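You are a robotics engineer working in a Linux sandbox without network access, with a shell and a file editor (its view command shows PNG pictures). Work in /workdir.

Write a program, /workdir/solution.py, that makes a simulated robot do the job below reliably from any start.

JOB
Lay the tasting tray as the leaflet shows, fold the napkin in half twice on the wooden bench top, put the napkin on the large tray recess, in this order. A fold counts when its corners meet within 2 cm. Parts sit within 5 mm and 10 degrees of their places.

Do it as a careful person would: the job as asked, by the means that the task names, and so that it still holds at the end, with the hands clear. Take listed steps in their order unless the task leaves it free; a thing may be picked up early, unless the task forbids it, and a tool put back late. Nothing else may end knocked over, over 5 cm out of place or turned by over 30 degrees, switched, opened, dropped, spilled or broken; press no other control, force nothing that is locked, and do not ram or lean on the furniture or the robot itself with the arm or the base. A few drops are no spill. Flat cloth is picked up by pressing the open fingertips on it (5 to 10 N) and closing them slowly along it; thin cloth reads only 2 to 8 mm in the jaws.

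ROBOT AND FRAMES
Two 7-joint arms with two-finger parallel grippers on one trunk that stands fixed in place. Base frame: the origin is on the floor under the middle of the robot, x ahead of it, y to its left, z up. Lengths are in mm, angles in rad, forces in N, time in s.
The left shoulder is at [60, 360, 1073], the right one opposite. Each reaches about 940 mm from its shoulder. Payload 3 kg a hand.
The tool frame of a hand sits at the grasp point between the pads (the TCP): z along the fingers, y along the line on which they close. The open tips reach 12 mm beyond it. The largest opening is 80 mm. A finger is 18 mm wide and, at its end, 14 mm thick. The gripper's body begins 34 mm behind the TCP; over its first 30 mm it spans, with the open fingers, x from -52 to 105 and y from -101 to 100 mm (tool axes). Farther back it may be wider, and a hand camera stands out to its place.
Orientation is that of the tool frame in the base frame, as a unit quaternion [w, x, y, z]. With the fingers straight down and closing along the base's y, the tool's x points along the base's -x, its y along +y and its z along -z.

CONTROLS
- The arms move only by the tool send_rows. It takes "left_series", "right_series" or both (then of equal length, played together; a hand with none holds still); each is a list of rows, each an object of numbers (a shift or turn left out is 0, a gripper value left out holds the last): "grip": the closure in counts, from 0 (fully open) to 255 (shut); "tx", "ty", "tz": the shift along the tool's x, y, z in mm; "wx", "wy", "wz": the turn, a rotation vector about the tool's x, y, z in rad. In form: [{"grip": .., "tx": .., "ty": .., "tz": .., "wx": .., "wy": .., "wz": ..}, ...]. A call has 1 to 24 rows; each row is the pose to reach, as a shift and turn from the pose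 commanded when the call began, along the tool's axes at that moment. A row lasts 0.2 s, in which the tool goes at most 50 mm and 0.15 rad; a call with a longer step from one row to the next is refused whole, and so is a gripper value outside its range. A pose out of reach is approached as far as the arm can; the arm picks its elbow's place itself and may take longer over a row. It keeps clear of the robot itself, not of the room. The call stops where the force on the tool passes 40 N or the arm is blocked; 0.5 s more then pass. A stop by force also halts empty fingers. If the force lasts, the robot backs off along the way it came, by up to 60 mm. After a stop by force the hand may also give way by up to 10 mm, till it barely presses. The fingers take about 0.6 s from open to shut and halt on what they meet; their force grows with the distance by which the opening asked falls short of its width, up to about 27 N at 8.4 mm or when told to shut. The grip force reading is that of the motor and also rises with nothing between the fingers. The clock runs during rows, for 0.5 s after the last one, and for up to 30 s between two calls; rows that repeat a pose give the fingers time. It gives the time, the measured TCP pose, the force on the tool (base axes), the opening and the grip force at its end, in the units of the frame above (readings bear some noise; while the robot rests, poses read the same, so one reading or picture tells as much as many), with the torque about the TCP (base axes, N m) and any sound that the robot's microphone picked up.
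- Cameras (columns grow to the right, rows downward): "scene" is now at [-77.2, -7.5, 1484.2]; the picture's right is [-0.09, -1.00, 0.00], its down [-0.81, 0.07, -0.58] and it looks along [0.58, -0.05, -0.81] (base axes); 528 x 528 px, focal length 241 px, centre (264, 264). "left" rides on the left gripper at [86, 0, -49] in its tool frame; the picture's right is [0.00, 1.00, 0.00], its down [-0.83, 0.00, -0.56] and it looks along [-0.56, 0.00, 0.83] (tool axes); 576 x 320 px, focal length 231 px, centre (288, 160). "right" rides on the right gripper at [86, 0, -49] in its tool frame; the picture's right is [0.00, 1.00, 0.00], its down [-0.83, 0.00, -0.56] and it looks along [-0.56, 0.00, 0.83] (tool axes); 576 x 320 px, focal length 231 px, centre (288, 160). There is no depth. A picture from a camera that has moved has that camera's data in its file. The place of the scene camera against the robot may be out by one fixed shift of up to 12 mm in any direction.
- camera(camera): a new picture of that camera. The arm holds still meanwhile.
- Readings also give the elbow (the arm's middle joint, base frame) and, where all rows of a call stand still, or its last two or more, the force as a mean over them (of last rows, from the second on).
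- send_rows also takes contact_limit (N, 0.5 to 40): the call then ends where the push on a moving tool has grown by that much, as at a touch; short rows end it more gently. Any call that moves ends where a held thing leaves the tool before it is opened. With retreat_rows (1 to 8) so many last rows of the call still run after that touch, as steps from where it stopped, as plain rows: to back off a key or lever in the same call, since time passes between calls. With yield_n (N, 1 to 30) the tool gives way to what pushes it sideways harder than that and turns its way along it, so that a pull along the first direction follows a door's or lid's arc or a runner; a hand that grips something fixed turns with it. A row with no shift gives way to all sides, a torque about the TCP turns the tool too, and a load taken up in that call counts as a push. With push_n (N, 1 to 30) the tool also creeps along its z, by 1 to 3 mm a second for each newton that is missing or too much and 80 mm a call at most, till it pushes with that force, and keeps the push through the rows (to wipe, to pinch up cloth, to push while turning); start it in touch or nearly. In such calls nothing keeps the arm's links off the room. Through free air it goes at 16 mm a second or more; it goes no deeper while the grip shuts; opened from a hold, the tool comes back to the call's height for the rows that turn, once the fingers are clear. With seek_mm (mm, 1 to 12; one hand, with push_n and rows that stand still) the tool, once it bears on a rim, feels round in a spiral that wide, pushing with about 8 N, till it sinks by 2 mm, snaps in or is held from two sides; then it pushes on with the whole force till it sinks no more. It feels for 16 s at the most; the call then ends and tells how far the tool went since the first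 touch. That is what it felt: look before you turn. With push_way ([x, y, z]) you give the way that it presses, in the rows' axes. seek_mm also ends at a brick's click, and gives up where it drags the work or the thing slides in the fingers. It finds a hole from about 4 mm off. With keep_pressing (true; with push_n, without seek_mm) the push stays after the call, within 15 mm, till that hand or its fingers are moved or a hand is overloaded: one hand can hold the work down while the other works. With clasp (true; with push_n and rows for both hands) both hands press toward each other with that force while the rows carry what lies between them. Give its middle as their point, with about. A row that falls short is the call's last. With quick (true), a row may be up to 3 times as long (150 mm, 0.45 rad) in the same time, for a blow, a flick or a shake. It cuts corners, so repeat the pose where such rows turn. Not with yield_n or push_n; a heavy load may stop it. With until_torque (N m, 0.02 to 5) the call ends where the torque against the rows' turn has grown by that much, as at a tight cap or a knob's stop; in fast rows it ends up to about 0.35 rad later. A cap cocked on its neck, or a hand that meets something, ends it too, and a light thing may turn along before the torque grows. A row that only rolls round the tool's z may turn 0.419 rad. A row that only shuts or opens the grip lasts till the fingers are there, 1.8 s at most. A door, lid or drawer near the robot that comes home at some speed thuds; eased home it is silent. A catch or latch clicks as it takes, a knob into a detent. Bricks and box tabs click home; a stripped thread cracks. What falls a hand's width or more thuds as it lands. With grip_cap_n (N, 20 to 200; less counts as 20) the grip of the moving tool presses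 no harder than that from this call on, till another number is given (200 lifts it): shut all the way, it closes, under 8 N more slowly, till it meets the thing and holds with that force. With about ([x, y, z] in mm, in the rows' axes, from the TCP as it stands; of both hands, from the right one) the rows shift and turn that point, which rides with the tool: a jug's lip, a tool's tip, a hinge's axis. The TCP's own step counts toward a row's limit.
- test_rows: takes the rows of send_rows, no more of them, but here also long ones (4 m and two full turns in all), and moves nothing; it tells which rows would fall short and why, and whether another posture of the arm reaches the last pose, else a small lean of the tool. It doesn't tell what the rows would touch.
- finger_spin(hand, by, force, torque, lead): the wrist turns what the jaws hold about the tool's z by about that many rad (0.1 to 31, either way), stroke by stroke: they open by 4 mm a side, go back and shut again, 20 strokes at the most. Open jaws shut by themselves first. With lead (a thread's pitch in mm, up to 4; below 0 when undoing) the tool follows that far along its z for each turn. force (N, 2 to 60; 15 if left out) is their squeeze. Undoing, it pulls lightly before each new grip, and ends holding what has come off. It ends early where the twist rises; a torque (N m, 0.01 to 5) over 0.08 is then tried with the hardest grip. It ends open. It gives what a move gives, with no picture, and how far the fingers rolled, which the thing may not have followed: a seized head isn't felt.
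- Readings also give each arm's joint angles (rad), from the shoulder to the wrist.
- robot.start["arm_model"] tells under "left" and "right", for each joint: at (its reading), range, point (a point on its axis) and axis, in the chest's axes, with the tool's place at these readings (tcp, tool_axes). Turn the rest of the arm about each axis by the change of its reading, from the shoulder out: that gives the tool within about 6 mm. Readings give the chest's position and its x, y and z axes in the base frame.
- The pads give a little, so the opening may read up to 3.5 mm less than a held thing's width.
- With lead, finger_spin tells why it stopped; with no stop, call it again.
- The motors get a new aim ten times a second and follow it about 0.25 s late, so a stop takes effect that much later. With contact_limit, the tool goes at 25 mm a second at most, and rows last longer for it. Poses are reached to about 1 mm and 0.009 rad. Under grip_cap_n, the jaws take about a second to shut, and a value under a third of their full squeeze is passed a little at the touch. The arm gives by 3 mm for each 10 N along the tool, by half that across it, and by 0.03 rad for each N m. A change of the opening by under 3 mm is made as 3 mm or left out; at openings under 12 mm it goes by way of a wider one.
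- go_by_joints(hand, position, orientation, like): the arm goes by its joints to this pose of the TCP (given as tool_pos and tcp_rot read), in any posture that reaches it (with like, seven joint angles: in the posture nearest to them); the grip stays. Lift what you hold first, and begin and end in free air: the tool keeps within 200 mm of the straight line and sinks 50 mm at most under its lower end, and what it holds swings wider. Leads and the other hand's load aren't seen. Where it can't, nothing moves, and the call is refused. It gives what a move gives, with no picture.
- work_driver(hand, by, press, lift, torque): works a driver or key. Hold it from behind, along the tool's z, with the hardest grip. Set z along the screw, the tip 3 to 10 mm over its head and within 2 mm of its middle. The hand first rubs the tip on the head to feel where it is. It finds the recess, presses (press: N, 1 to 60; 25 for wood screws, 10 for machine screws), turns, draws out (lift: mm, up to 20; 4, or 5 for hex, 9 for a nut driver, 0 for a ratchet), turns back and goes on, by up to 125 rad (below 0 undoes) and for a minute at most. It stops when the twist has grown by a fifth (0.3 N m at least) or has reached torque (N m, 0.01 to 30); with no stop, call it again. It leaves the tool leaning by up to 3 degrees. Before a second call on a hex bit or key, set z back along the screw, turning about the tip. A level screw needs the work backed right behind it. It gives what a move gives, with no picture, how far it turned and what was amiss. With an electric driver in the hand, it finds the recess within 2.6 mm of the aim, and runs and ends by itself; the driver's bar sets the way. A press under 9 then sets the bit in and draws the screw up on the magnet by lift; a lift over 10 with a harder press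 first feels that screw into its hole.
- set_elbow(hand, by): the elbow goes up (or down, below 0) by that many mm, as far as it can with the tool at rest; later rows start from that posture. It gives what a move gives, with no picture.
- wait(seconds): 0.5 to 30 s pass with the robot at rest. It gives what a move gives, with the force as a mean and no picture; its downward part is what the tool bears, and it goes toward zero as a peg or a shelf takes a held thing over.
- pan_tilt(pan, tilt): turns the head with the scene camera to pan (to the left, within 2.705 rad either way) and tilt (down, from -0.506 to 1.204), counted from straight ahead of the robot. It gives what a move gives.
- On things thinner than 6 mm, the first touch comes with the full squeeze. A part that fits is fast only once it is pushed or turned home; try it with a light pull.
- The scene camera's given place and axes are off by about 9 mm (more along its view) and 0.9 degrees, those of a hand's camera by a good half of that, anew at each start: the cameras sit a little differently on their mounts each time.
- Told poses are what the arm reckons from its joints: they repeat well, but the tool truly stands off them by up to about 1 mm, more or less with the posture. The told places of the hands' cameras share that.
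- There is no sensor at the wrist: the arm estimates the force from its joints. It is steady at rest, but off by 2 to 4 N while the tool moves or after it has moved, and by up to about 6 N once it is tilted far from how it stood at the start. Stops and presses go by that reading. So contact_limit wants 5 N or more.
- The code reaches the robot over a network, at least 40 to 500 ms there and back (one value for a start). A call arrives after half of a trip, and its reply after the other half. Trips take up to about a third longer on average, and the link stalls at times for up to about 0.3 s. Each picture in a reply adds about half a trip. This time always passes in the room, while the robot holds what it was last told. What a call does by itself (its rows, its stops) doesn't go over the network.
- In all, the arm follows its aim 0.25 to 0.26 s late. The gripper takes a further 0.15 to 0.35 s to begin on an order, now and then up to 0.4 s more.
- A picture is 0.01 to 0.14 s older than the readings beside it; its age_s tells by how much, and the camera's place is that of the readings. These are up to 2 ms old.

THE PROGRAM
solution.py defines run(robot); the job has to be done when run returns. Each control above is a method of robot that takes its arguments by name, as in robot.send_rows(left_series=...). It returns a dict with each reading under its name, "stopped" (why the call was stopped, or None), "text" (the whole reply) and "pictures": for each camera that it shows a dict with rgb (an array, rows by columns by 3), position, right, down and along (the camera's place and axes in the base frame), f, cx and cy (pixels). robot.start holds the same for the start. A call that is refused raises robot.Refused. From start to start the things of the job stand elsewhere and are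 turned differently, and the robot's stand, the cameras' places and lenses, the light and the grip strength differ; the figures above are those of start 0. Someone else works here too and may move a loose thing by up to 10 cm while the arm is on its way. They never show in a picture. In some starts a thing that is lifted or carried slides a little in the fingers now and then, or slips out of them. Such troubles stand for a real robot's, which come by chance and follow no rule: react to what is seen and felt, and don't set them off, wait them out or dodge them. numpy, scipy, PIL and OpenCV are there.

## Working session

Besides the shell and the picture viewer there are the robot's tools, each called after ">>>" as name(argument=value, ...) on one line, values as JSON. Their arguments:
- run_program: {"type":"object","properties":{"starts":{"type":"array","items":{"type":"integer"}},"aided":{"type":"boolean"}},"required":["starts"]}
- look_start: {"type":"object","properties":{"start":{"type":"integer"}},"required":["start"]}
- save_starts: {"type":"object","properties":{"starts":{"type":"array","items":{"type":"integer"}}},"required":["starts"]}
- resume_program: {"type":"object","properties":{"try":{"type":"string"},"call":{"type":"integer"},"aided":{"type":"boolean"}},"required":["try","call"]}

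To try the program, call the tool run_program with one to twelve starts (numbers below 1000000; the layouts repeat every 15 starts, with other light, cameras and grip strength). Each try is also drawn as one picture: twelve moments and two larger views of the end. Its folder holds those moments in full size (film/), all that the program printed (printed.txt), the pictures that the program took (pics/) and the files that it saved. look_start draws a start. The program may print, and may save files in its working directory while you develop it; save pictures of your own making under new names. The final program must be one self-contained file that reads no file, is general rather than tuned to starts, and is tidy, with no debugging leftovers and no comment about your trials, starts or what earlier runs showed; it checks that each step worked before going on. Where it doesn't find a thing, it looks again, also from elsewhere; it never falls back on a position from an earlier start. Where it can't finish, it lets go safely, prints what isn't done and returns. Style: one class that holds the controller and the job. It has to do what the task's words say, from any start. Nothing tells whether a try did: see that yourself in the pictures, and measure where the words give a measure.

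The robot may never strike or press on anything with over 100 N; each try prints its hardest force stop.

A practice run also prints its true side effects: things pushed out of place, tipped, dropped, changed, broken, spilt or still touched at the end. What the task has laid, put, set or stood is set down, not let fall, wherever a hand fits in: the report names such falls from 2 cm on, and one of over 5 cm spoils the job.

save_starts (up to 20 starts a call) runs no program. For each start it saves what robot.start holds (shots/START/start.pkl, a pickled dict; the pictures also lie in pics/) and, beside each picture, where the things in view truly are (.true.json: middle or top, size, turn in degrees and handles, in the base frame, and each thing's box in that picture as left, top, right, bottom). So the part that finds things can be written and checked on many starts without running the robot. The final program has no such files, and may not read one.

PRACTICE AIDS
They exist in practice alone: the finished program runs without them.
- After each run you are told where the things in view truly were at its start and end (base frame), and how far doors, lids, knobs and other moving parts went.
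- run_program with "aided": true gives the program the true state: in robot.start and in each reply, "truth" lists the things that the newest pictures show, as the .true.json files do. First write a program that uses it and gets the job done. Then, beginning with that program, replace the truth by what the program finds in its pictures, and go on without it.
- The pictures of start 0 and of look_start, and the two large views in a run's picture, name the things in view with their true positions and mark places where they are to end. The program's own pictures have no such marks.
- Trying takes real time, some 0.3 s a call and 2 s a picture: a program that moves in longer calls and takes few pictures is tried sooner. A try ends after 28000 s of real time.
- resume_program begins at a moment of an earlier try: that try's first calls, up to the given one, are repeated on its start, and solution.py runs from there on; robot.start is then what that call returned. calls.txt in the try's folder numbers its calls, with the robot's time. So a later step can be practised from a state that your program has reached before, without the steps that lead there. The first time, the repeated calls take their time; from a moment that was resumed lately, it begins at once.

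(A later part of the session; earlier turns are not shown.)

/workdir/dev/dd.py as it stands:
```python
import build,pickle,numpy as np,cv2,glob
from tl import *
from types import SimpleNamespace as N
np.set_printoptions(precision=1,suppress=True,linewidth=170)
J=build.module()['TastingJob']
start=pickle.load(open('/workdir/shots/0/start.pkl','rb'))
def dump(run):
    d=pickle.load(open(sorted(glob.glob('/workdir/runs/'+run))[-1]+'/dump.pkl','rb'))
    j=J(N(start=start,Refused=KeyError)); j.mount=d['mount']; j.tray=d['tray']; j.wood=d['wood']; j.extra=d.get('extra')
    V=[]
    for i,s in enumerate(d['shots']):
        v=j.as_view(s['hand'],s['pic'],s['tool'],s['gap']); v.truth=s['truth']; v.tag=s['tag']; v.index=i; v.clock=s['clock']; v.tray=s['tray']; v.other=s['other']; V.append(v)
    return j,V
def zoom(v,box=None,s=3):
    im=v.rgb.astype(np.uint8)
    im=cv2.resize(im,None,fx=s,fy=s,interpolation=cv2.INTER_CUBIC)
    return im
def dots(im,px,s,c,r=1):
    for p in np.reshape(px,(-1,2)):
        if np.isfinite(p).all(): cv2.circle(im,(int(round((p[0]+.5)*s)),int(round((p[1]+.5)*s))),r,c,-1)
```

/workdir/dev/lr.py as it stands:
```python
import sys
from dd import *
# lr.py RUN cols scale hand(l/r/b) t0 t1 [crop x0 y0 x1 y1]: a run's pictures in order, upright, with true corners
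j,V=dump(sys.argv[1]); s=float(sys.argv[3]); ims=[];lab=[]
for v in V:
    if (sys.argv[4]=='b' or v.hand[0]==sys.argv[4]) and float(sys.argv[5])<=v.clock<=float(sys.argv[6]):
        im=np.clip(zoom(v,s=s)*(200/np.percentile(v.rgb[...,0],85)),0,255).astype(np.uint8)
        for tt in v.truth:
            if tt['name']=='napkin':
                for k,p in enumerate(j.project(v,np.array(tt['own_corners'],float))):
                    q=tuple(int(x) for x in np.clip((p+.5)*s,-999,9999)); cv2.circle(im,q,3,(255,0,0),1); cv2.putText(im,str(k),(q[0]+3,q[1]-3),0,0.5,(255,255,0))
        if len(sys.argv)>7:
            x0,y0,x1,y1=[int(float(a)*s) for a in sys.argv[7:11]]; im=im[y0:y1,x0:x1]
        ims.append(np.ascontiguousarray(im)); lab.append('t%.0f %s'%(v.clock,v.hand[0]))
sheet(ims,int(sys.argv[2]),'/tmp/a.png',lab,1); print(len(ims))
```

```bash
cd /workdir/dev; python3 lr.py 064_start1 4 0.55 b 362 400; cp /tmp/a.png /tmp/b.png;  python3 lr.py 064_start4 4 0.55 b 430 545
```

```text
8
15
```

View /tmp/b.png

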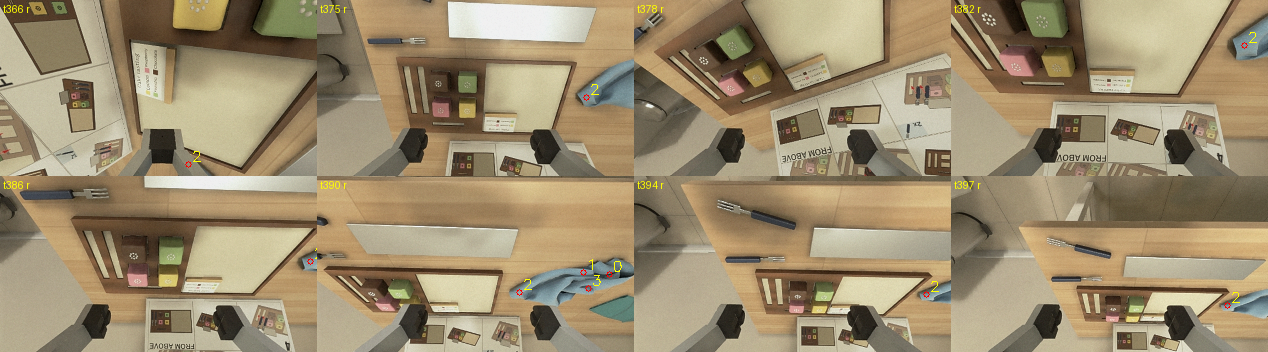

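View /tmp/a.png

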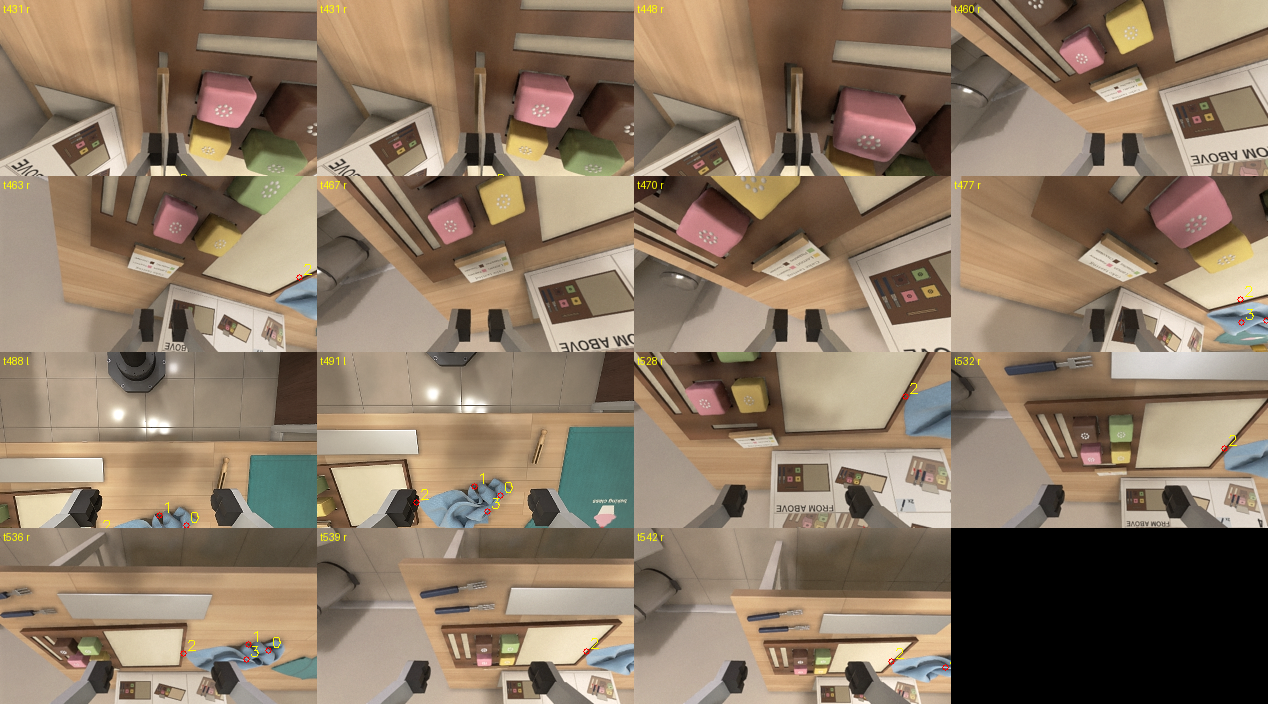

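```bash
cd /workdir/dev; wc -l p[0-9]_*.py; cat p5_lay.py
```

```text
    40 p0_head.py
   218 p1_motion.py
    98 p2_vision.py
   114 p3_tray.py
   315 p4_parts.py
   685 p5_lay.py
   292 p6_cloth.py
   552 p7_fold.py
  2314 total
    # ------------------------------------------------------------------ looking round

    def calibrate(self):
        """Finds the tray and measures on it how the two hand cameras sit on their mounts."""
        self.take_turn("right")
        hollows = list(self.HOLLOWS)
        found = []
        for camera in ((630, -220, 1070), (600, -60, 1070), (640, -400, 1070), (560, -220, 1120)):
            rot = self.facing(0, -15)
            if self.travel("right", np.array(camera) - rot @ self.CAMERA_IN_TOOL, rot):
                view = self.shoot("right")
                found += [(*self.search_tray(view, height), view) for height in (720, 750, 780)]
                if max(match for _, match, _ in found) > 0.62:
                    break
        tray, match, view = max(found, key=lambda entry: entry[1], default=(None, 0, None))
        if match < 0.45:
            raise self.Trouble("the tray is not in sight")
        views = [view]
        tray, _ = self.fit_tray(views, tray, hollows, "right", (8, 4))
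        for spot, distance, yaw, pitch in (((-50, -90), 210, 0, -15), ((-20, -90), 200, 80, 0),
                                           ((-20, -90), 190, 0, 5), ((-20, -90), 200, -80, 0)):
            view = self.look_at("right", self.from_tray((*spot, 0), tray), distance, yaw, pitch, (0, 10, 20))
            if view is not None:
                views.append(view)
                tray, _ = self.fit_tray(views, tray, hollows, "right", (10, 5, 3))
        tray, share = self.fit_tray(views, tray, hollows, "right", (4, 2), pads=True)
        if share < 0.7:
            raise self.Trouble("the tray could not be measured")
        self.tray = tray
        self.learn_wood(views[0])
        self.take_turn("left")
        others = []
        for spot, distance, yaw, pitch in (((-60, 330), 340, 0, -15), ((-30, 150), 290, -30, 12),
                                           ((-40, 170), 230, -70, 10)):
            view = self.look_at("left", self.from_tray((*spot, 0)), distance, yaw, pitch, (0, 8, 16, 24))
            if view is not None:
                others.append(view)
                self.fit_tray(views + others, tray, hollows, "left", (10, 6, 3))
        if not others:
            raise self.Trouble("the left hand cannot look at the tray")
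        self.fit_tray(views + others, tray, hollows, "left", (4, 2), pads=True)
        self.learn_wood(others[0])
        for view in views + others:
            view.clear = self.clear_of_fingers(view)
        return [views[0], others[0]]

    def free_hollows(self):
        return [name for name in self.HOLLOWS if name not in self.laid]

    def move_tray(self, tray):
        """Enters a new place of the tray, which takes along what has been laid on it."""
        tray = np.r_[tray[:2], self.tray[2], tray[3]]
        for part in self.laid.values():
            part.place = self.from_tray(self.to_tray(part.place), tray)
            part.rot = self.turn("z", tray[3] - self.tray[3]) @ part.rot
        self.tray = tray

    def track_tray(self, view):
        """Updates the tray's pose from a picture; tells whether the tray is about where it was."""
        tray, share = self.fit_tray([view], self.tray, self.free_hollows(), reaches=(7, 3, 2))
        if share > 0.6 and np.linalg.norm(tray[:2] - self.tray[:2]) < 12 and abs(tray[3] - self.tray[3]) < 3:
            self.move_tray(tray)
            return True
        return False

    def refind_tray(self, hand="right"):
        """Looks for the tray afresh, in case it has been moved."""
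        spot, yaw = ((-40, -20, 0), 0) if hand == "right" else ((-30, 150, 0), -30)
        for distance, pitch in ((330, -12), (300, 0)) if hand == "right" else ((290, 12), (340, 20)):
            view = self.look_at(hand, self.from_tray(spot), distance, yaw, pitch, (0, 10, 20))
            if view is None:
                continue
            if self.track_tray(view):
                return
            tray, match = self.search_tray(view, self.tray[2])
            tray, share = self.fit_tray([view], tray, self.free_hollows(), reaches=(8, 4, 2))
            if match > 0.4 and share > 0.6 and np.linalg.norm(tray[:2] - self.tray[:2]) < 150:
                self.move_tray(tray)
                return
        raise self.Trouble("the tray is not in sight")

    def tray_has_moved(self):
        """Has the left hand look for the tray while the right one is busy."""
        before = self.tray
        self.refind_tray("left")
        self.park("left")
        return np.abs(self.tray - before).max() > 3

    def nearer_hand(self, point):
        return "left" if point[1] > 20 else "right"

    def note_parts(self, view):
        """Enters the loose cakes and forks that a picture shows."""
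        for name in self.CAKES:
            cake = None if name in self.laid else self.find_cake(view, name)
            if cake is not None and (name not in self.loose or cake.support > self.loose[name].support
                                     or np.linalg.norm(cake.place - self.loose[name].place) > 20):
                self.loose[name] = cake
        slots = [slot for slot in ("inner fork", "outer fork") if slot not in self.laid]
        forks = [fork for fork in self.find_forks(view) if not self.is_laid(fork)]
        known = [self.loose[slot] for slot in slots if slot in self.loose]
        forks += [old for old in known if all(np.linalg.norm(old.place - new.place) > 15 for new in forks)]
        self.loose.update(zip(slots, forks))

    def is_laid(self, part):
        return any(np.linalg.norm(part.place - other.place) < 12 for other in self.laid.values())

    def search_for(self, slot):
        """Looks over the bench, from one place after another, until the part for this slot is found."""
        last = self.loose.pop(slot, None)
        spots = [self.from_tray((x, y, 0)) for x, y in ((-150, 380), (-150, 150), (-150, -120), (-20, 380),
                                                        (-20, -60), (-150, 520), (-220, 250), (-220, -120))]
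        if last is not None:
            spots = [last.place] + sorted(spots, key=lambda spot: np.linalg.norm(spot - last.place))
        elif slot != "card":
            spots.sort(key=lambda spot: abs(spot[1] - self.tray[1] + (100 if "fork" in slot else -150)))
        for spot in spots:
            hand = self.nearer_hand(spot)
            self.take_turn(hand)
            spot = np.r_[spot[:2], self.bench + 20]
            view = self.look_at(hand, spot, 270, 0, 10 if slot == "card" else -12, (0, 10, 20))
            if view is None:
                continue
            if slot == "card":
                card = self.find_card(view, spot, 190)
                self.loose.update({slot: card} if card is not None else {})
            else:
                self.note_parts(view)
            if slot in self.loose:
                return
        raise self.Trouble(f"the {slot} is not in sight")

    def spot_part(self, view, part):
        """The same part in a new picture, wherever near its last place it now is, or None."""
        if part.kind == "cake":
            return self.find_cake(view, part.name, part.place)
        if part.kind.endswith("card"):
            return self.find_card(view, part.place)
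        forks = [fork for fork in self.find_forks(view) if not self.is_laid(fork)]
        fork = min(forks, key=lambda fork: np.linalg.norm(fork.place - part.place), default=None)
        if fork is not None and not fork.sure and fork.rot[:, 0] @ part.rot[:, 0] < -0.8:
            fork.rot = fork.rot @ self.turn("z", 180)
        return fork

    LYING_SLACK = {"cake": np.array([8, 8, 5, 7, 7, 20.0]), "fork": np.array([8, 8, 4, 0.3, 4, 20.0]),
                   "card": np.array([8, 8, 3, 0.5, 0.5, 20.0]), "fallen card": np.array([8, 8, 5, 6, 12, 20.0])}

    def inspect(self, slot):
        """Measures a loose part from close by, from two sides."""
        for _ in range(4):
            if slot not in self.loose:
                self.search_for(slot)
            part = self.loose[slot]
            hand, kind = self.nearer_hand(part.place), part.kind
            self.take_turn(hand)
            if part.kind == "card":
                angles = [(self.heading(part.rot[:, 0]) + yaw, 5) for yaw in (-25, 25, 0)]
            elif part.kind == "fallen card":
                angles = [(self.heading(part.rot[:, 0]) + yaw, -8) for yaw in (-75, 75, -40, 40, 0)]
            else:
                angles = ((-45, -8), (45, -8), (-100, -5), (100, -5), (0, -25))
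            sightings = []
            for count, (yaw, pitch) in enumerate(angles):
                view = self.look_at(hand, part.place, 182, yaw, pitch, (0, 12, 24))
                seen = None if view is None else self.spot_part(view, part)
                if seen is not None:
                    same = seen.kind == part.kind and np.linalg.norm(seen.place - part.place) < 12
                    sightings = (sightings if same else []) + [(seen, view)]
                    part = self.loose[slot] = max(sightings, key=lambda sighting: sighting[0].support)[0]
                if sum(seen.support > 0.65 for seen, _ in sightings) >= 2 or (count >= 2 and not sightings) or part.kind != kind:
                    break
            views = [view for _, view in sorted(sightings, key=lambda sighting: -sighting[0].support)]
            if len(views) >= 2:
                self.loose[slot] = self.fit_part(part, views[:2], self.LYING_SLACK[part.kind], frame=part.rot)
                return self.loose[slot]
            if not views:
                self.search_for(slot)
        if slot in self.loose and views:
            return self.loose[slot]
        raise self.Trouble(f"the {slot} could not be measured")

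    # ------------------------------------------------------------------ planning a grasp

    def surface_points(self, part):
        half = np.array(self.SHAPES[part.kind][0]) - (0.7 if part.kind == "cake" else 0)
        axes = [np.linspace(-h, h, 2 + int(h / 2.5)) for h in half]
        return part.place + np.array(list(itertools.product(*axes))) @ part.rot.T

    def obstacles(self, without=None, rim=True):
        """Points on all that a hand must keep clear of: the other parts, the leaflet and the tray's rim."""
        parts = [part for slot, part in {**self.loose, **self.laid}.items() if slot != without]
        fixed = [(135 + 0.55 * z, y, z) for z in range(0, 260, 20) for y in range(-150, 451, 20)]
        if rim:
            fixed += [(x, y, 5.0) for x in (-106, 106) for y in range(-210, 211, 6)]
            fixed += [(x, y, 5.0) for y in (-209, 209) for x in range(-108, 109, 6)]
        return np.concatenate([self.from_tray(fixed)] + [self.surface_points(part) for part in parts])

    def holds(self, part):
        """The ways to hold a part, as (cost, TCP in the part's frame, tool orientation in the part's frame)."""
        if part.kind == "cake":
            options = [(0.25 * z, (0, 0, 6 + z), yaw, pitch) for z in (0, 4, 8, 12) for yaw in (0, 90, 180, 270)
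                       for pitch in (0, 8, 16, 24, -8, -16, -24)]
        elif part.kind == "fork":
            options = [(0.05 * abs(x - 26) + yaw / 90, (x, 0, 9.5), yaw, pitch) for x in (33, 29, 27.5, 26, 24.5, 23, 16, 8, 0)
                       for yaw in (0, 180) for pitch in (0, 8, -8)]
        elif part.kind == "fallen card":
            options = [(0.0, (-33.5, 0, 14.5), yaw, pitch) for yaw in (90, -90) for pitch in (0, 8, -8, 16, -16)]
        else:
            options = [(0.2 * z, (0, 0, 9 + z), yaw, pitch) for z in (0, 6, 12) for yaw in (90, -90)
                       for pitch in (0, 8, 16, 24, -8, -16, -24)]
        return [(cost + abs(pitch) / 8, np.array(spot, float), self.facing(yaw, pitch)) for cost, spot, yaw, pitch in options]

    @staticmethod
    def tool_for(place, rot, hold):
        """The tool's pose when a part that is held so has this pose."""
        return place + rot @ hold[0], rot @ hold[1]

    WIDTH = {"cake": 41.5, "fork": 11.5, "card": 1.2, "fallen card": 12.0}
    RELEASE_GAP = {"cake": 48.0, "fork": 16.0, "card": 14.0, "fallen card": 20.0}
    # The room kept under a carried part, which may slide down in the fingers, and the height of the plate that it may pass.
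    HEADROOM = {"cake": 22.0, "fork": 15.0, "card": 30.0, "fallen card": 12.0}
    PLATE = 6.5

    def seat(self, slot):
        """The pose of a part that sits in its hollow."""
        kind = "cake" if slot in self.CAKES else slot.split()[-1]
        x, y = self.HOLLOWS[slot][:2]
        part = self.new_part("fork" if kind == "fork" else slot,
                             self.from_tray((x - (27 if kind == "fork" else 0), y, self.STANCE[kind])), self.tray[3])
        return part

    def leaning_card(self, lean, shift):
        """The card's pose when it leans toward the robot on the near edge of its foot, at the slot's near wall."""
        x, y, half, _ = self.HOLLOWS["card"]
        pivot = (x - half + 0.4 + self.TRAY_DEPTH * np.tan(np.radians(lean)) + shift, y, 0.0)
        rot = self.turn("z", self.tray[3]) @ self.turn("y", -lean)
        return self.from_tray(pivot) + rot @ np.array([4.3, 0, self.STANCE["card"]]), rot

    def goals(self, slot, relay):
        """Where a part may be put down, as (cost, place, orientation, lean): its seat, or else
        a spot in the large recess that both hands reach. A fallen card goes to the bench's front edge with its
        top over it, or else is turned part of the way."""
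        seat = self.seat(slot)
        if self.loose[slot].kind == "fallen card":
            spots = [(0, 1, 0)] + [(8 + abs(yaw) / 15, 75, yaw) for yaw in (0, 45, -45, 90, -90, 135, -135)]
            return [(cost + abs(across) / 40, self.over_bench(self.spot(along, across), self.STANCE["fallen card"]),
                     self.turn("z", self.lane.yaw + 180 + yaw), 0) for cost, along, yaw in spots for across in (0, -50)]
        if relay:
            spots = ((0, 102),) if seat.kind == "fork" else ((-70, 60), (-70, 100), (-70, 140))
            return [(abs(yaw) / 60 + y / 15, self.from_tray((x, y, self.STANCE[seat.kind])), self.turn("z", yaw), 0)
                    for x, y in spots for yaw in (range(-180, 180, 30) if seat.kind != "card" else (0, 25, -25))]
        if seat.kind == "card":
            return [((lean - 17) / 4, seat.place, seat.rot, lean) for lean in (17, 21, 25)]
        return [(0.0, seat.place, seat.rot @ self.turn("z", yaw), 0)
                for yaw in ((0, 90, 180, 270) if seat.kind == "cake" else (0,))]

    def reaches(self, hand, place, rot, lift):
        """The joint angles at a pose, if the hand can also rise from there; else None."""
        angles = self.posture(hand, place, rot)
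        if angles is None or self.posture(hand, place + lift * self.UP, rot, angles) is None:
            return None
< truncated lines 272-439 >
...        ways += [out + leg(out[-1][0], entry, before) + last for out in outs]

        def cost(way):
            heights = np.array([spot[2] for spot, _ in way]) - self.bench - hold[0][2] - self.STANCE[part.kind]
            slants = [1 - (turned @ hold[1].T)[2, 2] for _, turned in way]
            return heights.max() + np.sum(heights + 10) / 120 + 6 * np.sum(slants)

        ways.sort(key=cost)
        return next((way for way in ways[:25] if all(self.posture(hand, *pose) is not None for pose in way[::4])), ways[0])

    def carry(self, slot, hand, hold, place, rot):
        """Carries a held part to a pose of the tool, close over what is under it so that it cannot fall far."""
        part, (here, frame) = self.loose[slot], self.pose(hand)
        way = self.route(slot, hand, hold, place, rot)
        heights = ndimage.maximum_filter1d([spot[2] for spot, _ in way[:-1]] + [max(place[2], way[-1][0][2])], 5)
        poses = [(np.r_[spot[:2], height], turned) for (spot, turned), height in zip(way, heights)]
        poses = [((here + poses[0][0]) / 2, frame)] + poses[:-1:2] + poses[-1:]
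        for first in range(0, len(poses), 10):
            if not self.follow({hand: poses[first:first + 10]}, step=30) or not self.holding(hand, part):
                raise self.Trouble(f"the {part.name} did not get to its place in the fingers")

    def fork_hold(self, view, part, hold):
        """How a fork lies in the fingers by the hand's own picture, as it may have slid along them."""
        place, frame = view.tool
        held = self.held_part(view.hand, part, hold)
        fits = [self.fit_part(Record(**{**vars(held), "place": held.place + shift * held.rot[:, 0]}), [view],
                              np.array([8, 0.3, 0.5, 0.2, 1, 0.3]), (4, 2), held.rot) for shift in range(-36, 37, 9)]
        fit = max(fits, key=lambda fit: self.overlap(view, fit))
        slide = (fit.place - held.place) @ held.rot[:, 0]
        return hold if abs(slide) < 3 or fit.support < 0.5 else (hold[0] - [slide, 0, 0], hold[1])

    def overlap(self, view, part):
        """How well a part's shape covers the pixels of its colour."""
        mask = np.zeros(view.clear.shape, np.float32)
        pixels = self.project(view, part.place + self.hull_points(part.kind) @ part.rot.T)
        cv2.fillConvexPoly(mask, cv2.convexHull(np.round(pixels).astype(np.int32)), 1.0)
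        return float(np.sum(mask * view.clear * (self.likeness(view, part.name) - 0.4)))

    def put_down(self, slot, hand, plan, relay):
        """Carries a held part to its goal, sets it down there and lets go."""
        part = self.loose[slot]
        turned = self.turn("z", self.tray[3]).T @ plan.goal[1]
        hover = self.HEADROOM[part.kind] + (5 if part.kind != "card" else 10)

        def target(lift):
            if plan.lean:
                place, rot = self.leaning_card(plan.lean, 2.0)
            else:
                place = plan.goal[0] if relay else self.seat(slot).place
                rot = self.turn("z", self.tray[3]) @ turned
            return self.tool_for(place + lift * rot[:, 2], rot, plan.hold)

        self.carry(slot, hand, plan.hold, *target(hover))
        for _ in range(3):
            view = self.shoot(hand)
            if not self.holding(hand, part):
                raise self.Trouble(f"the {part.name} slipped out of the fingers")
            if not self.track_tray(view) and not relay and self.tray_has_moved():
                self.carry(slot, hand, plan.hold, *target(hover))
                view = self.shoot(hand)
                self.track_tray(view)
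            if part.kind == "fork":
                plan.hold = self.fork_hold(view, part, plan.hold)
            if not relay and self.clearance(*target(0), self.WIDTH[part.kind], self.obstacles(slot, rim=False)) < -2:
                return self.put_aside(slot, hand, plan)
            self.settle(hand, *target(hover), within=0.4)
            pressing = self.line(hand, *target(1.0 if part.kind == "fork" else -0.5), step=1.3, contact_limit=7)
            here, frame = self.pose(hand)
            upright = self.held_part(hand, part, plan.hold).rot[:, 2]
            early = (here - target(0)[0]) @ upright - (3.0 if plan.lean else 0.0)
            if early < 5.5 or part.kind == "fork":
                break
            # It touched down too soon: it has slid out along the fingers.
            plan.hold = (plan.hold[0] + (early + 1) * plan.hold[1][:, 2] / plan.hold[1][2, 2], plan.hold[1])
            hover = 9
            self.line(hand, here + hover * upright, frame, step=4)
        if plan.lean:
            # The foot's far edge rests on the slot's far rim: drawn back to the near wall, it drops in.
            eased = here + (1.5 if pressing else 0.3) * upright
            back = eased - 4.6 * self.turn("z", self.tray[3])[:, 0]
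            self.follow({hand: [(eased, frame), (back, frame)]}, step=0.8)
            self.line(hand, back - (5.7 if pressing else 4.5) * upright, frame, step=0.6, contact_limit=7)
        self.set_gap(hand, self.RELEASE_GAP[part.kind])
        here, frame = self.pose(hand)
        self.loose[slot] = self.held_part(hand, part, plan.hold)
        if plan.lean:
            self.loose[slot] = self.seat(slot)
            here = self.tool_for(self.seat(slot).place, self.seat(slot).rot, plan.hold)[0]
            self.line(hand, here, frame, step=3)
        self.line(hand, here + 35 * self.UP, frame, step=8)
        self.line(hand, here + 60 * self.UP, frame)
        return not relay

    def put_aside(self, slot, hand, plan):
        """Sets a part that cannot be seated as it is held down in the large recess, to be taken afresh."""
        part = self.seat(slot)
        plan.goal, plan.lean = (self.from_tray((-35, 60, self.STANCE[part.kind])), plan.goal[1]), 0
        return self.put_down(slot, hand, plan, True)

    def look_at_seat(self, place, pitch, distance):
        views = [self.look_at("right", place, distance, yaw, pitch, (0, 12, 24)) for yaw in (-25, 25)]
        views = [view for view in views if view is not None]
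        if not views or not self.track_tray(views[-1]):
            self.refind_tray()
        return views

    def measure_seated(self, slot, views):
        """A part fitted to the pictures at its hollow, and whether it sits in it."""
        seat = self.seat(slot)
        slack = np.array([8, 8, 2, 8, 8, 10.0]) if seat.kind != "fork" else np.array([8, 8, 3, 1, 6, 10.0])
        part = self.fit_part(seat, views, slack, (6, 3, 2, 2))
        top = self.SHAPES[seat.kind][0][2] * (part.rot[:, 2] - self.UP) * (seat.kind == "cake")
        off = (part.place + top - seat.place) @ seat.rot
        askew = np.degrees(Rotation.from_matrix(seat.rot.T @ part.rot).magnitude())
        seen = part.support > 0.45 or (part.kind == "cake" and part.pearls == len(views) > 0)
        return part, bool(seen and np.abs(off[:2]).max() < 3.1 and abs(off[2]) < (2.0 if slot == "card" else 2.5) and askew < 5.5)

    def check_seated(self, slot):
        """Looks whether a part sits in its hollow, and enters it as laid or loose."""
        self.laid[slot] = self.seat(slot)
        views = self.look_at_seat(self.seat(slot).place, *((12, 190) if slot == "card" else (-5, 170)))
        part, sits = self.measure_seated(slot, views)
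        del self.laid[slot]
        self.loose.pop(slot, None)
        (self.laid if sits else self.loose)[slot] = part
        return sits

    def check_tray(self):
        """Looks over all that has been laid, and lays again what no longer sits in its hollow."""
        self.take_turn("right")
        views = self.look_at_seat(self.from_tray((-10, -110, 20)), 5, 235)
        for slot in list(self.laid):
            if not self.measure_seated(slot, views)[1] and not self.check_seated(slot):
                self.lay(slot)

    def let_go(self, hand):
        """Sets down whatever the hand still holds, opens it and lifts it clear."""
        here, frame = self.pose(hand)
        if self.state[hand + "_grasp_force"] > 5 and self.gap(hand) > 0.5:
            self.line(hand, np.r_[here[:2], self.bench + self.hand_depth(frame) + 1], frame, step=5, contact_limit=7)
        self.set_gap(hand, min(self.gap(hand) + 14, 80))
        here, frame = self.pose(hand)
        self.line(hand, np.r_[here[:2], max(here[2], self.bench + 130)], frame, step=20)
        self.set_gap(hand, 80)

    def draw_card_clear(self):
        """Draws the fallen card to an open place under the tips of the shut fingers; tells whether they can get at it.
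        They press on its foot, or on its paper if that lies flat and is the nearer end."""
        card, hand = self.loose["card"], self.nearer_hand(self.loose["card"].place)
        outward = self.unit((card.place - self.forward(hand, self.joints(hand))[2][1]) * [1, 1, 0])
        by_paper = card.rot[:, 0] @ outward < 0 and card.rot[2, 0] < 0.15
        first = card.place + card.rot @ ([10, 0, 0] if by_paper else [-32, 0, 4.3])
        x, y, _ = self.to_tray(first)
        height = 2.0 if by_paper else 8.6
        way = [self.over_bench(self.spot(110), height)]
        if (np.abs([x, y]) < self.TRAY_HALF).all():
            way = [self.from_tray((x, max(y, 28), height + self.TRAY_DEPTH * (y < 0))), self.from_tray((-25, 90, height))]
        others = self.obstacles("card", rim=False)
        for lean, yaw in itertools.product(range(0, 37, 4), (-90, 0, 90, -160, 160)):
            rot = self.turn(np.cross(outward, self.UP), lean) @ self.facing(self.heading(outward) + yaw)
            depth = self.hand_depth(rot, 0.0, slice(2, None))
            shift = depth * self.UP + (10 * (lean > 0) * outward - self.TIP * rot[:, 2]) * [1, 1, 0]
            if self.hand_depth(rot, 0.0, slice(2)) < depth + height - 7 and all(
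                    self.clearance(point + shift, rot, 0.0, others) > 0
                    and self.posture(hand, point + shift - 2 * self.UP, rot) is not None
                    for point in (first, (first + way[0]) / 2, *way)):
                break
        else:
            return False
        self.take_turn(hand)
        self.set_gap(hand, 0)
        if self.travel(hand, first + shift + 50 * self.UP, rot):
            self.touch_down({hand: (first + shift, rot)})
            self.follow({hand: [(point + shift, rot) for point in way]}, step=4, push_n=5)
            card.place = card.place + (self.pose(hand)[0] - first - shift) * [1, 1, 0]
            self.rise(hand)
        self.set_gap(hand, 80)
        return True

    def stand_card_up(self, turn):
        """Takes the fallen card by the faces of its top, which overhangs the bench, turns it so far and stands it up."""
        card = self.loose["card"]
        top = Record(origin=(card.place + 27.5 * card.rot[:, 0])[:2], yaw=self.heading(-card.rot[:, 0]))

        def station(along, lift, roll):
            """The pose that has the card's foot so far behind the place of its top, and so high."""
            sine, cosine = np.sin(np.radians(roll)), np.cos(np.radians(roll))
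            return self.brink_pose(top, along - 46 * sine, 0, lift + 46 * cosine + 4.3 * sine, roll)

        for hand in self.HANDS:
            self.park(hand)
        self.set_gap("left", 80)
        if not (self.jump("left", *station(0, 95, 70), self.FLIPPED_WRIST) and self.line("left", *station(15, 0, 75))):
            raise self.Trouble("the left hand did not get to the bench's edge")
        self.line("left", *station(67, 0, 75), step=5, contact_limit=8)
        self.set_gap("left", 0, rows=8)
        self.call("wait", seconds=0.5)
        self.follow({"left": [station(*values) for values in ((67, 8, 75), (72, 12, 48), (85, 12, 12), (95, 12, 0))]}, step=10)
        self.loose["card"] = self.new_part("card", self.over_bench(self.spot(95, 0, top), self.STANCE["card"]), 0)
        if self.holding("left", self.loose["card"]):
            rot = self.pose("left")[1]
            tips = self.pose("left")[0] + self.TIP * rot[:, 2]
            poses = [(tips - self.TIP * frame[:, 2], frame) for frame in (self.turn("z", yaw) @ rot for yaw in range(0, turn + 1, 15))]
            self.follow({"left": list(itertools.takewhile(lambda pose: self.posture("left", *pose) is not None, poses))})
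            self.line("left", self.pose("left")[0] - 13 * self.UP, step=1.3, contact_limit=7)
        self.set_gap("left", self.RELEASE_GAP["card"])
        self.rise("left", by=60)

    def lay(self, slot):
        """Brings one part into its hollow, by way of the large recess where one grasp will not do."""
        fallen = backward = False
        for _ in range(10):
            part = self.inspect(slot)
            backward = backward if fallen else part.rot[0, 0] > 0
            fallen = part.kind == "fallen card"
            if fallen and self.lane is None:
                self.survey_bench()
            options = [(None if fallen else self.plan_move(slot, "right", False), "right", False)]
            if options[0][0] is None or options[0][0].tight:
                options += [(self.plan_move(slot, hand, True), hand, True) for hand in self.HANDS]
            options = [option for option in options if option[0] is not None]
            if fallen and all(plan.tight for plan, *_ in options) and self.draw_card_clear():
                continue
            if not options:
                raise self.Trouble(f"the {slot} is out of reach")
            plan, hand, relay = min(options, key=lambda option: (option[0].tight, option[2], option[0].cost))
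            if not self.pick(slot, hand, plan):
                continue
            try:
                if self.put_down(slot, hand, plan, relay) and self.check_seated(slot):
                    return
            except self.Trouble as trouble:
                self.note(trouble)
                self.loose[slot] = self.held_part(hand, self.loose[slot], plan.hold)
                self.let_go(hand)
                self.take_turn("right")
                self.refind_tray()
            else:
                if fallen and self.on_lane(self.loose[slot].place[:2])[0] < 8:
                    self.stand_card_up(180 if backward else 0)
        raise self.Trouble(f"the {slot} does not sit in its place")

    def lay_tray(self, views):
        """The leaflet's steps: the four cakes, the card, the two forks."""
        for view in views:
            self.note_parts(view)
        for slot in self.CAKES + ("card",):
            if slot not in self.loose:
                self.search_for(slot)
        while cakes := [name for name in self.CAKES if name not in self.laid]:
            plans = {name: self.plan_move(name, "right", False) for name in cakes if name in self.loose}
            # Those at the back go first, as they are not to be carried over the others.
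            self.lay(min(cakes, key=lambda name: (plans[name].cost if plans.get(name) else 20) - self.HOLLOWS[name][0] / 12))
        for slot in ("card", "inner fork", "outer fork"):
            self.lay(slot)
        self.check_tray()
```

```bash
cd /workdir/dev; cat p0_head.py p1_motion.py
```

```text
"""Lays the tasting tray, spreads and folds the napkin, and puts it in the large recess.

Lengths are in mm and angles in degrees, in the robot's base frame unless said otherwise.
"""
import itertools
from types import SimpleNamespace as Record

import cv2
import numpy as np
from scipy import ndimage
from scipy.optimize import least_squares
from scipy.spatial import cKDTree
from scipy.spatial.transform import Rotation


class TastingJob:
    """The controller of both arms, what the cameras find, and the steps of the job."""

    class Trouble(Exception):
        """A step did not go as planned."""

    HANDS = ("left", "right")
    UP = np.array([0.0, 0.0, 1.0])
    CAMERA_IN_TOOL = np.array([86.0, 0.0, -49.0])
    TIP = 12.0
    WRIST_SENSE = {"left": 1, "right": -1}
    EASY_POSTURE = np.array([0.0, 0.2, 0.0, 1.9, 0.0, 1.1, 0.0])

    def __init__(self, robot):
        self.robot = robot
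        self.setbacks = (self.Trouble, robot.Refused, ValueError, IndexError)
        self.state = robot.start
        self.model = robot.start["arm_model"]
        self.mount = {hand: np.zeros(6) for hand in self.HANDS}
        self.wood = {}
        self.tray = None
        self.loose = {}
        self.laid = {}
        self.lane = None

    # ------------------------------------------------------------------ geometry

    @staticmethod
    def turn(axis, degrees):
        """The rotation matrix about an axis, given as a letter or a vector."""
        axis = np.eye(3)["xyz".index(axis)] if isinstance(axis, str) else np.asarray(axis, float)
        return cv2.Rodrigues(axis / np.linalg.norm(axis) * np.radians(degrees))[0]

    @classmethod
    def facing(cls, yaw=0.0, pitch=0.0, roll=0.0):
        """A tool orientation. At zero the fingers point down and the camera is on the robot's side;
        pitch swings the fingers away from the camera, roll swings them along the closing line."""
        return cls.turn("z", yaw) @ cls.turn("y", -pitch) @ cls.turn("x", roll) @ np.diag([-1.0, 1.0, -1.0])

    @staticmethod
    def unit(vector):
        vector = np.asarray(vector, float)
        return vector / np.maximum(np.linalg.norm(vector, axis=-1, keepdims=True), 1e-9)

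    @staticmethod
    def wrap(degrees, period=360.0):
        return (degrees + period / 2) % period - period / 2

    @staticmethod
    def heading(vector):
        return float(np.degrees(np.arctan2(vector[1], vector[0])))

    # ------------------------------------------------------------------ kinematics

    def forward(self, hand, angles):
        """The tool's pose at these joint angles, and a point and the axis of each joint."""
        arm = self.model[hand]
        rot, shift = np.eye(3), np.array(self.state["chest position"], float)
        points, axes = np.zeros((7, 3)), np.zeros((7, 3))
        for i in range(7):
            point, axis = np.array(arm["point"][i]), np.array(arm["axis"][i])
            points[i], axes[i] = rot @ point + shift, rot @ axis
            rot = rot @ cv2.Rodrigues(axis * (angles[i] - arm["at"][i]))[0]
            shift = points[i] - rot @ point
        return rot @ np.array(arm["tcp"]) + shift, rot @ np.array(arm["tool_axes"]).T, points, axes

    def posture(self, hand, place, rot, seed=None):
        """Joint angles with the elbow up that reach a pose well inside the limits, or None."""
        low, high = np.array(self.model[hand]["range"]).T + np.array([[0.1], [-0.1]])
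        low[3] = 0.62
        if seed is None:
            starts = [np.r_[self.EASY_POSTURE[:6], wrist] for wrist in np.linspace(low[6], high[6], 7)[1::2]]
            starts.sort(key=lambda q: -np.trace(self.forward(hand, q)[1].T @ rot))
        else:
            starts = [np.array(seed, float)]
        pull = np.array([0.0, 0.0, 1.0, 0.0, 0.5, 0.0, 0.0])
        for angles in starts[:2]:
            for step in range(60):
                here, frame, points, axes = self.forward(hand, angles)
                error = np.r_[(place - here) / 300, cv2.Rodrigues(rot @ frame.T)[0].ravel()]
                if step > 12 and np.linalg.norm(error) < 0.002:
                    return angles
                jacobian = np.r_[np.cross(axes, here - points).T / 300, axes.T]
                stuck = ((angles <= low) | (angles >= high)) & ((jacobian.T @ error > 0) == (angles >= high))
                jacobian[:, stuck] = 0
                inverse = jacobian.T @ np.linalg.inv(jacobian @ jacobian.T + 0.002 * np.eye(6))
                change = inverse @ error
                if step < 12:
                    change -= 0.3 * (np.eye(7) - inverse @ jacobian) @ (pull * angles)
                angles = np.clip(angles + change * min(1.0, 0.5 / (np.abs(change).max() + 1e-9)), low, high)
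        return None

    # ------------------------------------------------------------------ moving

    def pose(self, hand):
        w, x, y, z = self.state[hand + "_tcp_rot"]
        return np.array(self.state[hand + "_tool_pos"], float), Rotation.from_quat([x, y, z, w]).as_matrix()

    def gap(self, hand):
        return float(self.state[hand + "_finger_gap"])

    def joints(self, hand):
        return np.array(self.state[hand + "_joint angles"], float)

    def call(self, control, **arguments):
        """Runs a control, keeps its readings and tells whether it ran to its end."""
        self.state = getattr(self.robot, control)(**arguments)
        return not self.state["stopped"]

    @staticmethod
    def counts(gap):
        return float(np.clip(255 * (1 - gap / 80), 0, 255))

    def elbow_drift(self, hand):
        """Along straight moves the elbow drifts to the side, where it may meet the trunk."""
        angles = self.joints(hand)
        return abs(angles[2] * np.sin(angles[1]))

    def follow(self, paths, step=38.0, swing=0.12, **options):
        """Takes one or both hands through lists of poses, in step with each other, and tells whether they
        got to the end. A pose is (place, orientation) or (place, orientation, finger gap)."""
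        trail = {hand: [] for hand in paths}
        last = {hand: self.pose(hand) for hand in paths}
        for poses in zip(*paths.values()):
            legs = {hand: (np.asarray(pose[0], float) - last[hand][0],
                           Rotation.from_matrix(last[hand][1].T @ pose[1]).as_rotvec())
                    for hand, pose in zip(paths, poses)}
            count = 1 + int(max(max(np.linalg.norm(d) / step, np.linalg.norm(w) / swing) for d, w in legs.values()))
            for hand, pose in zip(paths, poses):
                (place, rot), (shift, spin) = last[hand], legs[hand]
                trail[hand] += [(place + shift * t, rot @ cv2.Rodrigues(spin * t)[0], *pose[2:])
                                for t in np.arange(1, count + 1) / count]
                last[hand] = (np.asarray(pose[0], float), pose[1])
        total = len(next(iter(trail.values())))
        for batch in np.array_split(np.arange(total), -(-total // 22)):
            series = {}
            for hand in paths:
                if not options and self.elbow_drift(hand) > 0.35:
                    self.call("set_elbow", hand=hand, by=150)
                place, rot = self.pose(hand)
                rows = []
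                for index in batch:
                    there, frame, *gap = trail[hand][index]
                    values = np.r_[rot.T @ (there - place), Rotation.from_matrix(rot.T @ frame).as_rotvec()]
                    rows.append(dict(zip(("tx", "ty", "tz", "wx", "wy", "wz"), values.tolist())))
                    if gap:
                        rows[-1]["grip"] = self.counts(gap[0])
                series[hand + "_series"] = rows
            if not self.call("send_rows", **series, **options):
                return False
            for hand in paths:
                (place, rot), (there, frame, *_) = self.pose(hand), trail[hand][batch[-1]]
                if np.linalg.norm(there - place) > 10 or Rotation.from_matrix(rot.T @ frame).magnitude() > 0.1:
                    return False
        return True

    def line(self, hand, place, rot=None, **options):
        """A straight move; tells whether it ran to its end."""
        return self.follow({hand: [(place, self.pose(hand)[1] if rot is None else rot)]}, **options)

    def settle(self, hand, place, rot, within=0.5):
        """Takes out what is left of the error after a move."""
        for _ in range(3):
            here, frame = self.pose(hand)
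            if np.linalg.norm(place - here) < within and Rotation.from_matrix(frame.T @ rot).magnitude() < 0.007:
                return
            self.line(hand, place, rot, step=10)

    def set_gap(self, hand, gap, rows=1, **options):
        gaps = np.linspace(self.gap(hand), gap, rows + 1)[1:]
        return self.call("send_rows", **{hand + "_series": [{"grip": self.counts(g)} for g in gaps]}, **options)

    def jump(self, hand, place, rot, seed=None):
        """A move by the joints through free air, into the posture with the elbow up."""
        place = np.asarray(place, float)
        angles = self.posture(hand, place, rot, seed)
        if angles is None:
            return False
        x, y, z, w = Rotation.from_matrix(rot).as_quat().tolist()
        try:
            return self.call("go_by_joints", hand=hand, position=place.tolist(), orientation=[w, x, y, z],
                             like=angles.tolist())
        except self.robot.Refused:
            return False

    def hand_boxes(self, gap):
        """The fingers, body and camera as boxes (low corner, high corner) in the tool's frame."""
        boxes = [((-52, -101, -140), (45, 101, -34)), ((0, -32, -140), (106, 32, -34))]
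        for top, end, thick in ((-6, self.TIP, 14), (-12, -6, 18), (-18, -12, 22), (-34, -18, 30)):
            boxes += [((-10, gap / 2, top), (10, gap / 2 + thick, end)), ((-10, -gap / 2 - thick, top), (10, -gap / 2, end))]
        return np.array(boxes, float)

    def hand_depth(self, rot, gap=80.0, boxes=slice(None)):
        """How far the lowest point of the hand lies below the TCP."""
        low, high = np.moveaxis(self.hand_boxes(gap)[boxes], 1, 0)
        return float(np.maximum(-low * rot[2], -high * rot[2]).sum(1).max())

    def clearance(self, place, rot, gap, points):
        """The least distance from the hand to any of the points; below zero where one is inside it."""
        if len(points) == 0:
            return np.inf
        low, high = np.moveaxis(self.hand_boxes(gap), 1, 0)
        local = ((points - place) @ rot)[:, None]
        outside = np.maximum(low - local, local - high)
        return float((np.linalg.norm(np.maximum(outside, 0), axis=-1) + np.minimum(outside.max(-1), 0)).min())

    def crowds(self, hand, place, rot):
        """Whether a hand at this pose would come too close to the other one."""
        there, frame = self.pose("right" if hand == "left" else "left")
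        points = np.array([point for low, high in self.hand_boxes(80)[:3]
                           for point in itertools.product(*np.linspace(low, high, 5).T)])
        return self.clearance(place, rot, 80, there + points @ frame.T) < 15

    def travel(self, hand, place, rot):
        """Takes an empty hand to a pose, passing above all that stands on the bench."""
        place = np.asarray(place, float)
        if self.posture(hand, place, rot) is None or self.crowds(hand, place, rot):
            return False
        here, frame = self.pose(hand)
        ceiling = (self.bench if self.tray is not None else place[2] - 300) + 85
        floor = ceiling + max(self.hand_depth(rot), self.hand_depth(frame))
        spin = self.posture(hand, place, rot, self.joints(hand))
        near = (spin is not None and np.linalg.norm(place - here) < 250 and self.elbow_drift(hand) < 0.3
                and np.abs(spin - self.joints(hand)).max() < 1.2)
        floor += 0 if near else 35
        above = [np.r_[point[:2], max(point[2], floor)] for point in (here, place)]
        if near:
            return self.follow({hand: [(above[0], frame), (above[1], rot), (place, rot)]})
        if here[2] < floor - 1:
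            self.line(hand, above[0], frame)
        if not self.jump(hand, above[1], rot):
            return False
        return above[1][2] < place[2] + 1 or self.line(hand, place, rot)

    def park(self, hand):
        """Takes a hand out of the other one's way."""
        home = np.array([430.0, 560.0 if hand == "left" else -450.0, 1030.0])
        if np.linalg.norm(self.pose(hand)[0] - home) > 20 and not self.travel(hand, home, self.facing()):
            self.follow({hand: [(np.r_[self.pose(hand)[0][:2], home[2]], self.pose(hand)[1]), (home, self.facing())]})

    def take_turn(self, hand):
        self.park("right" if hand == "left" else "left")
```

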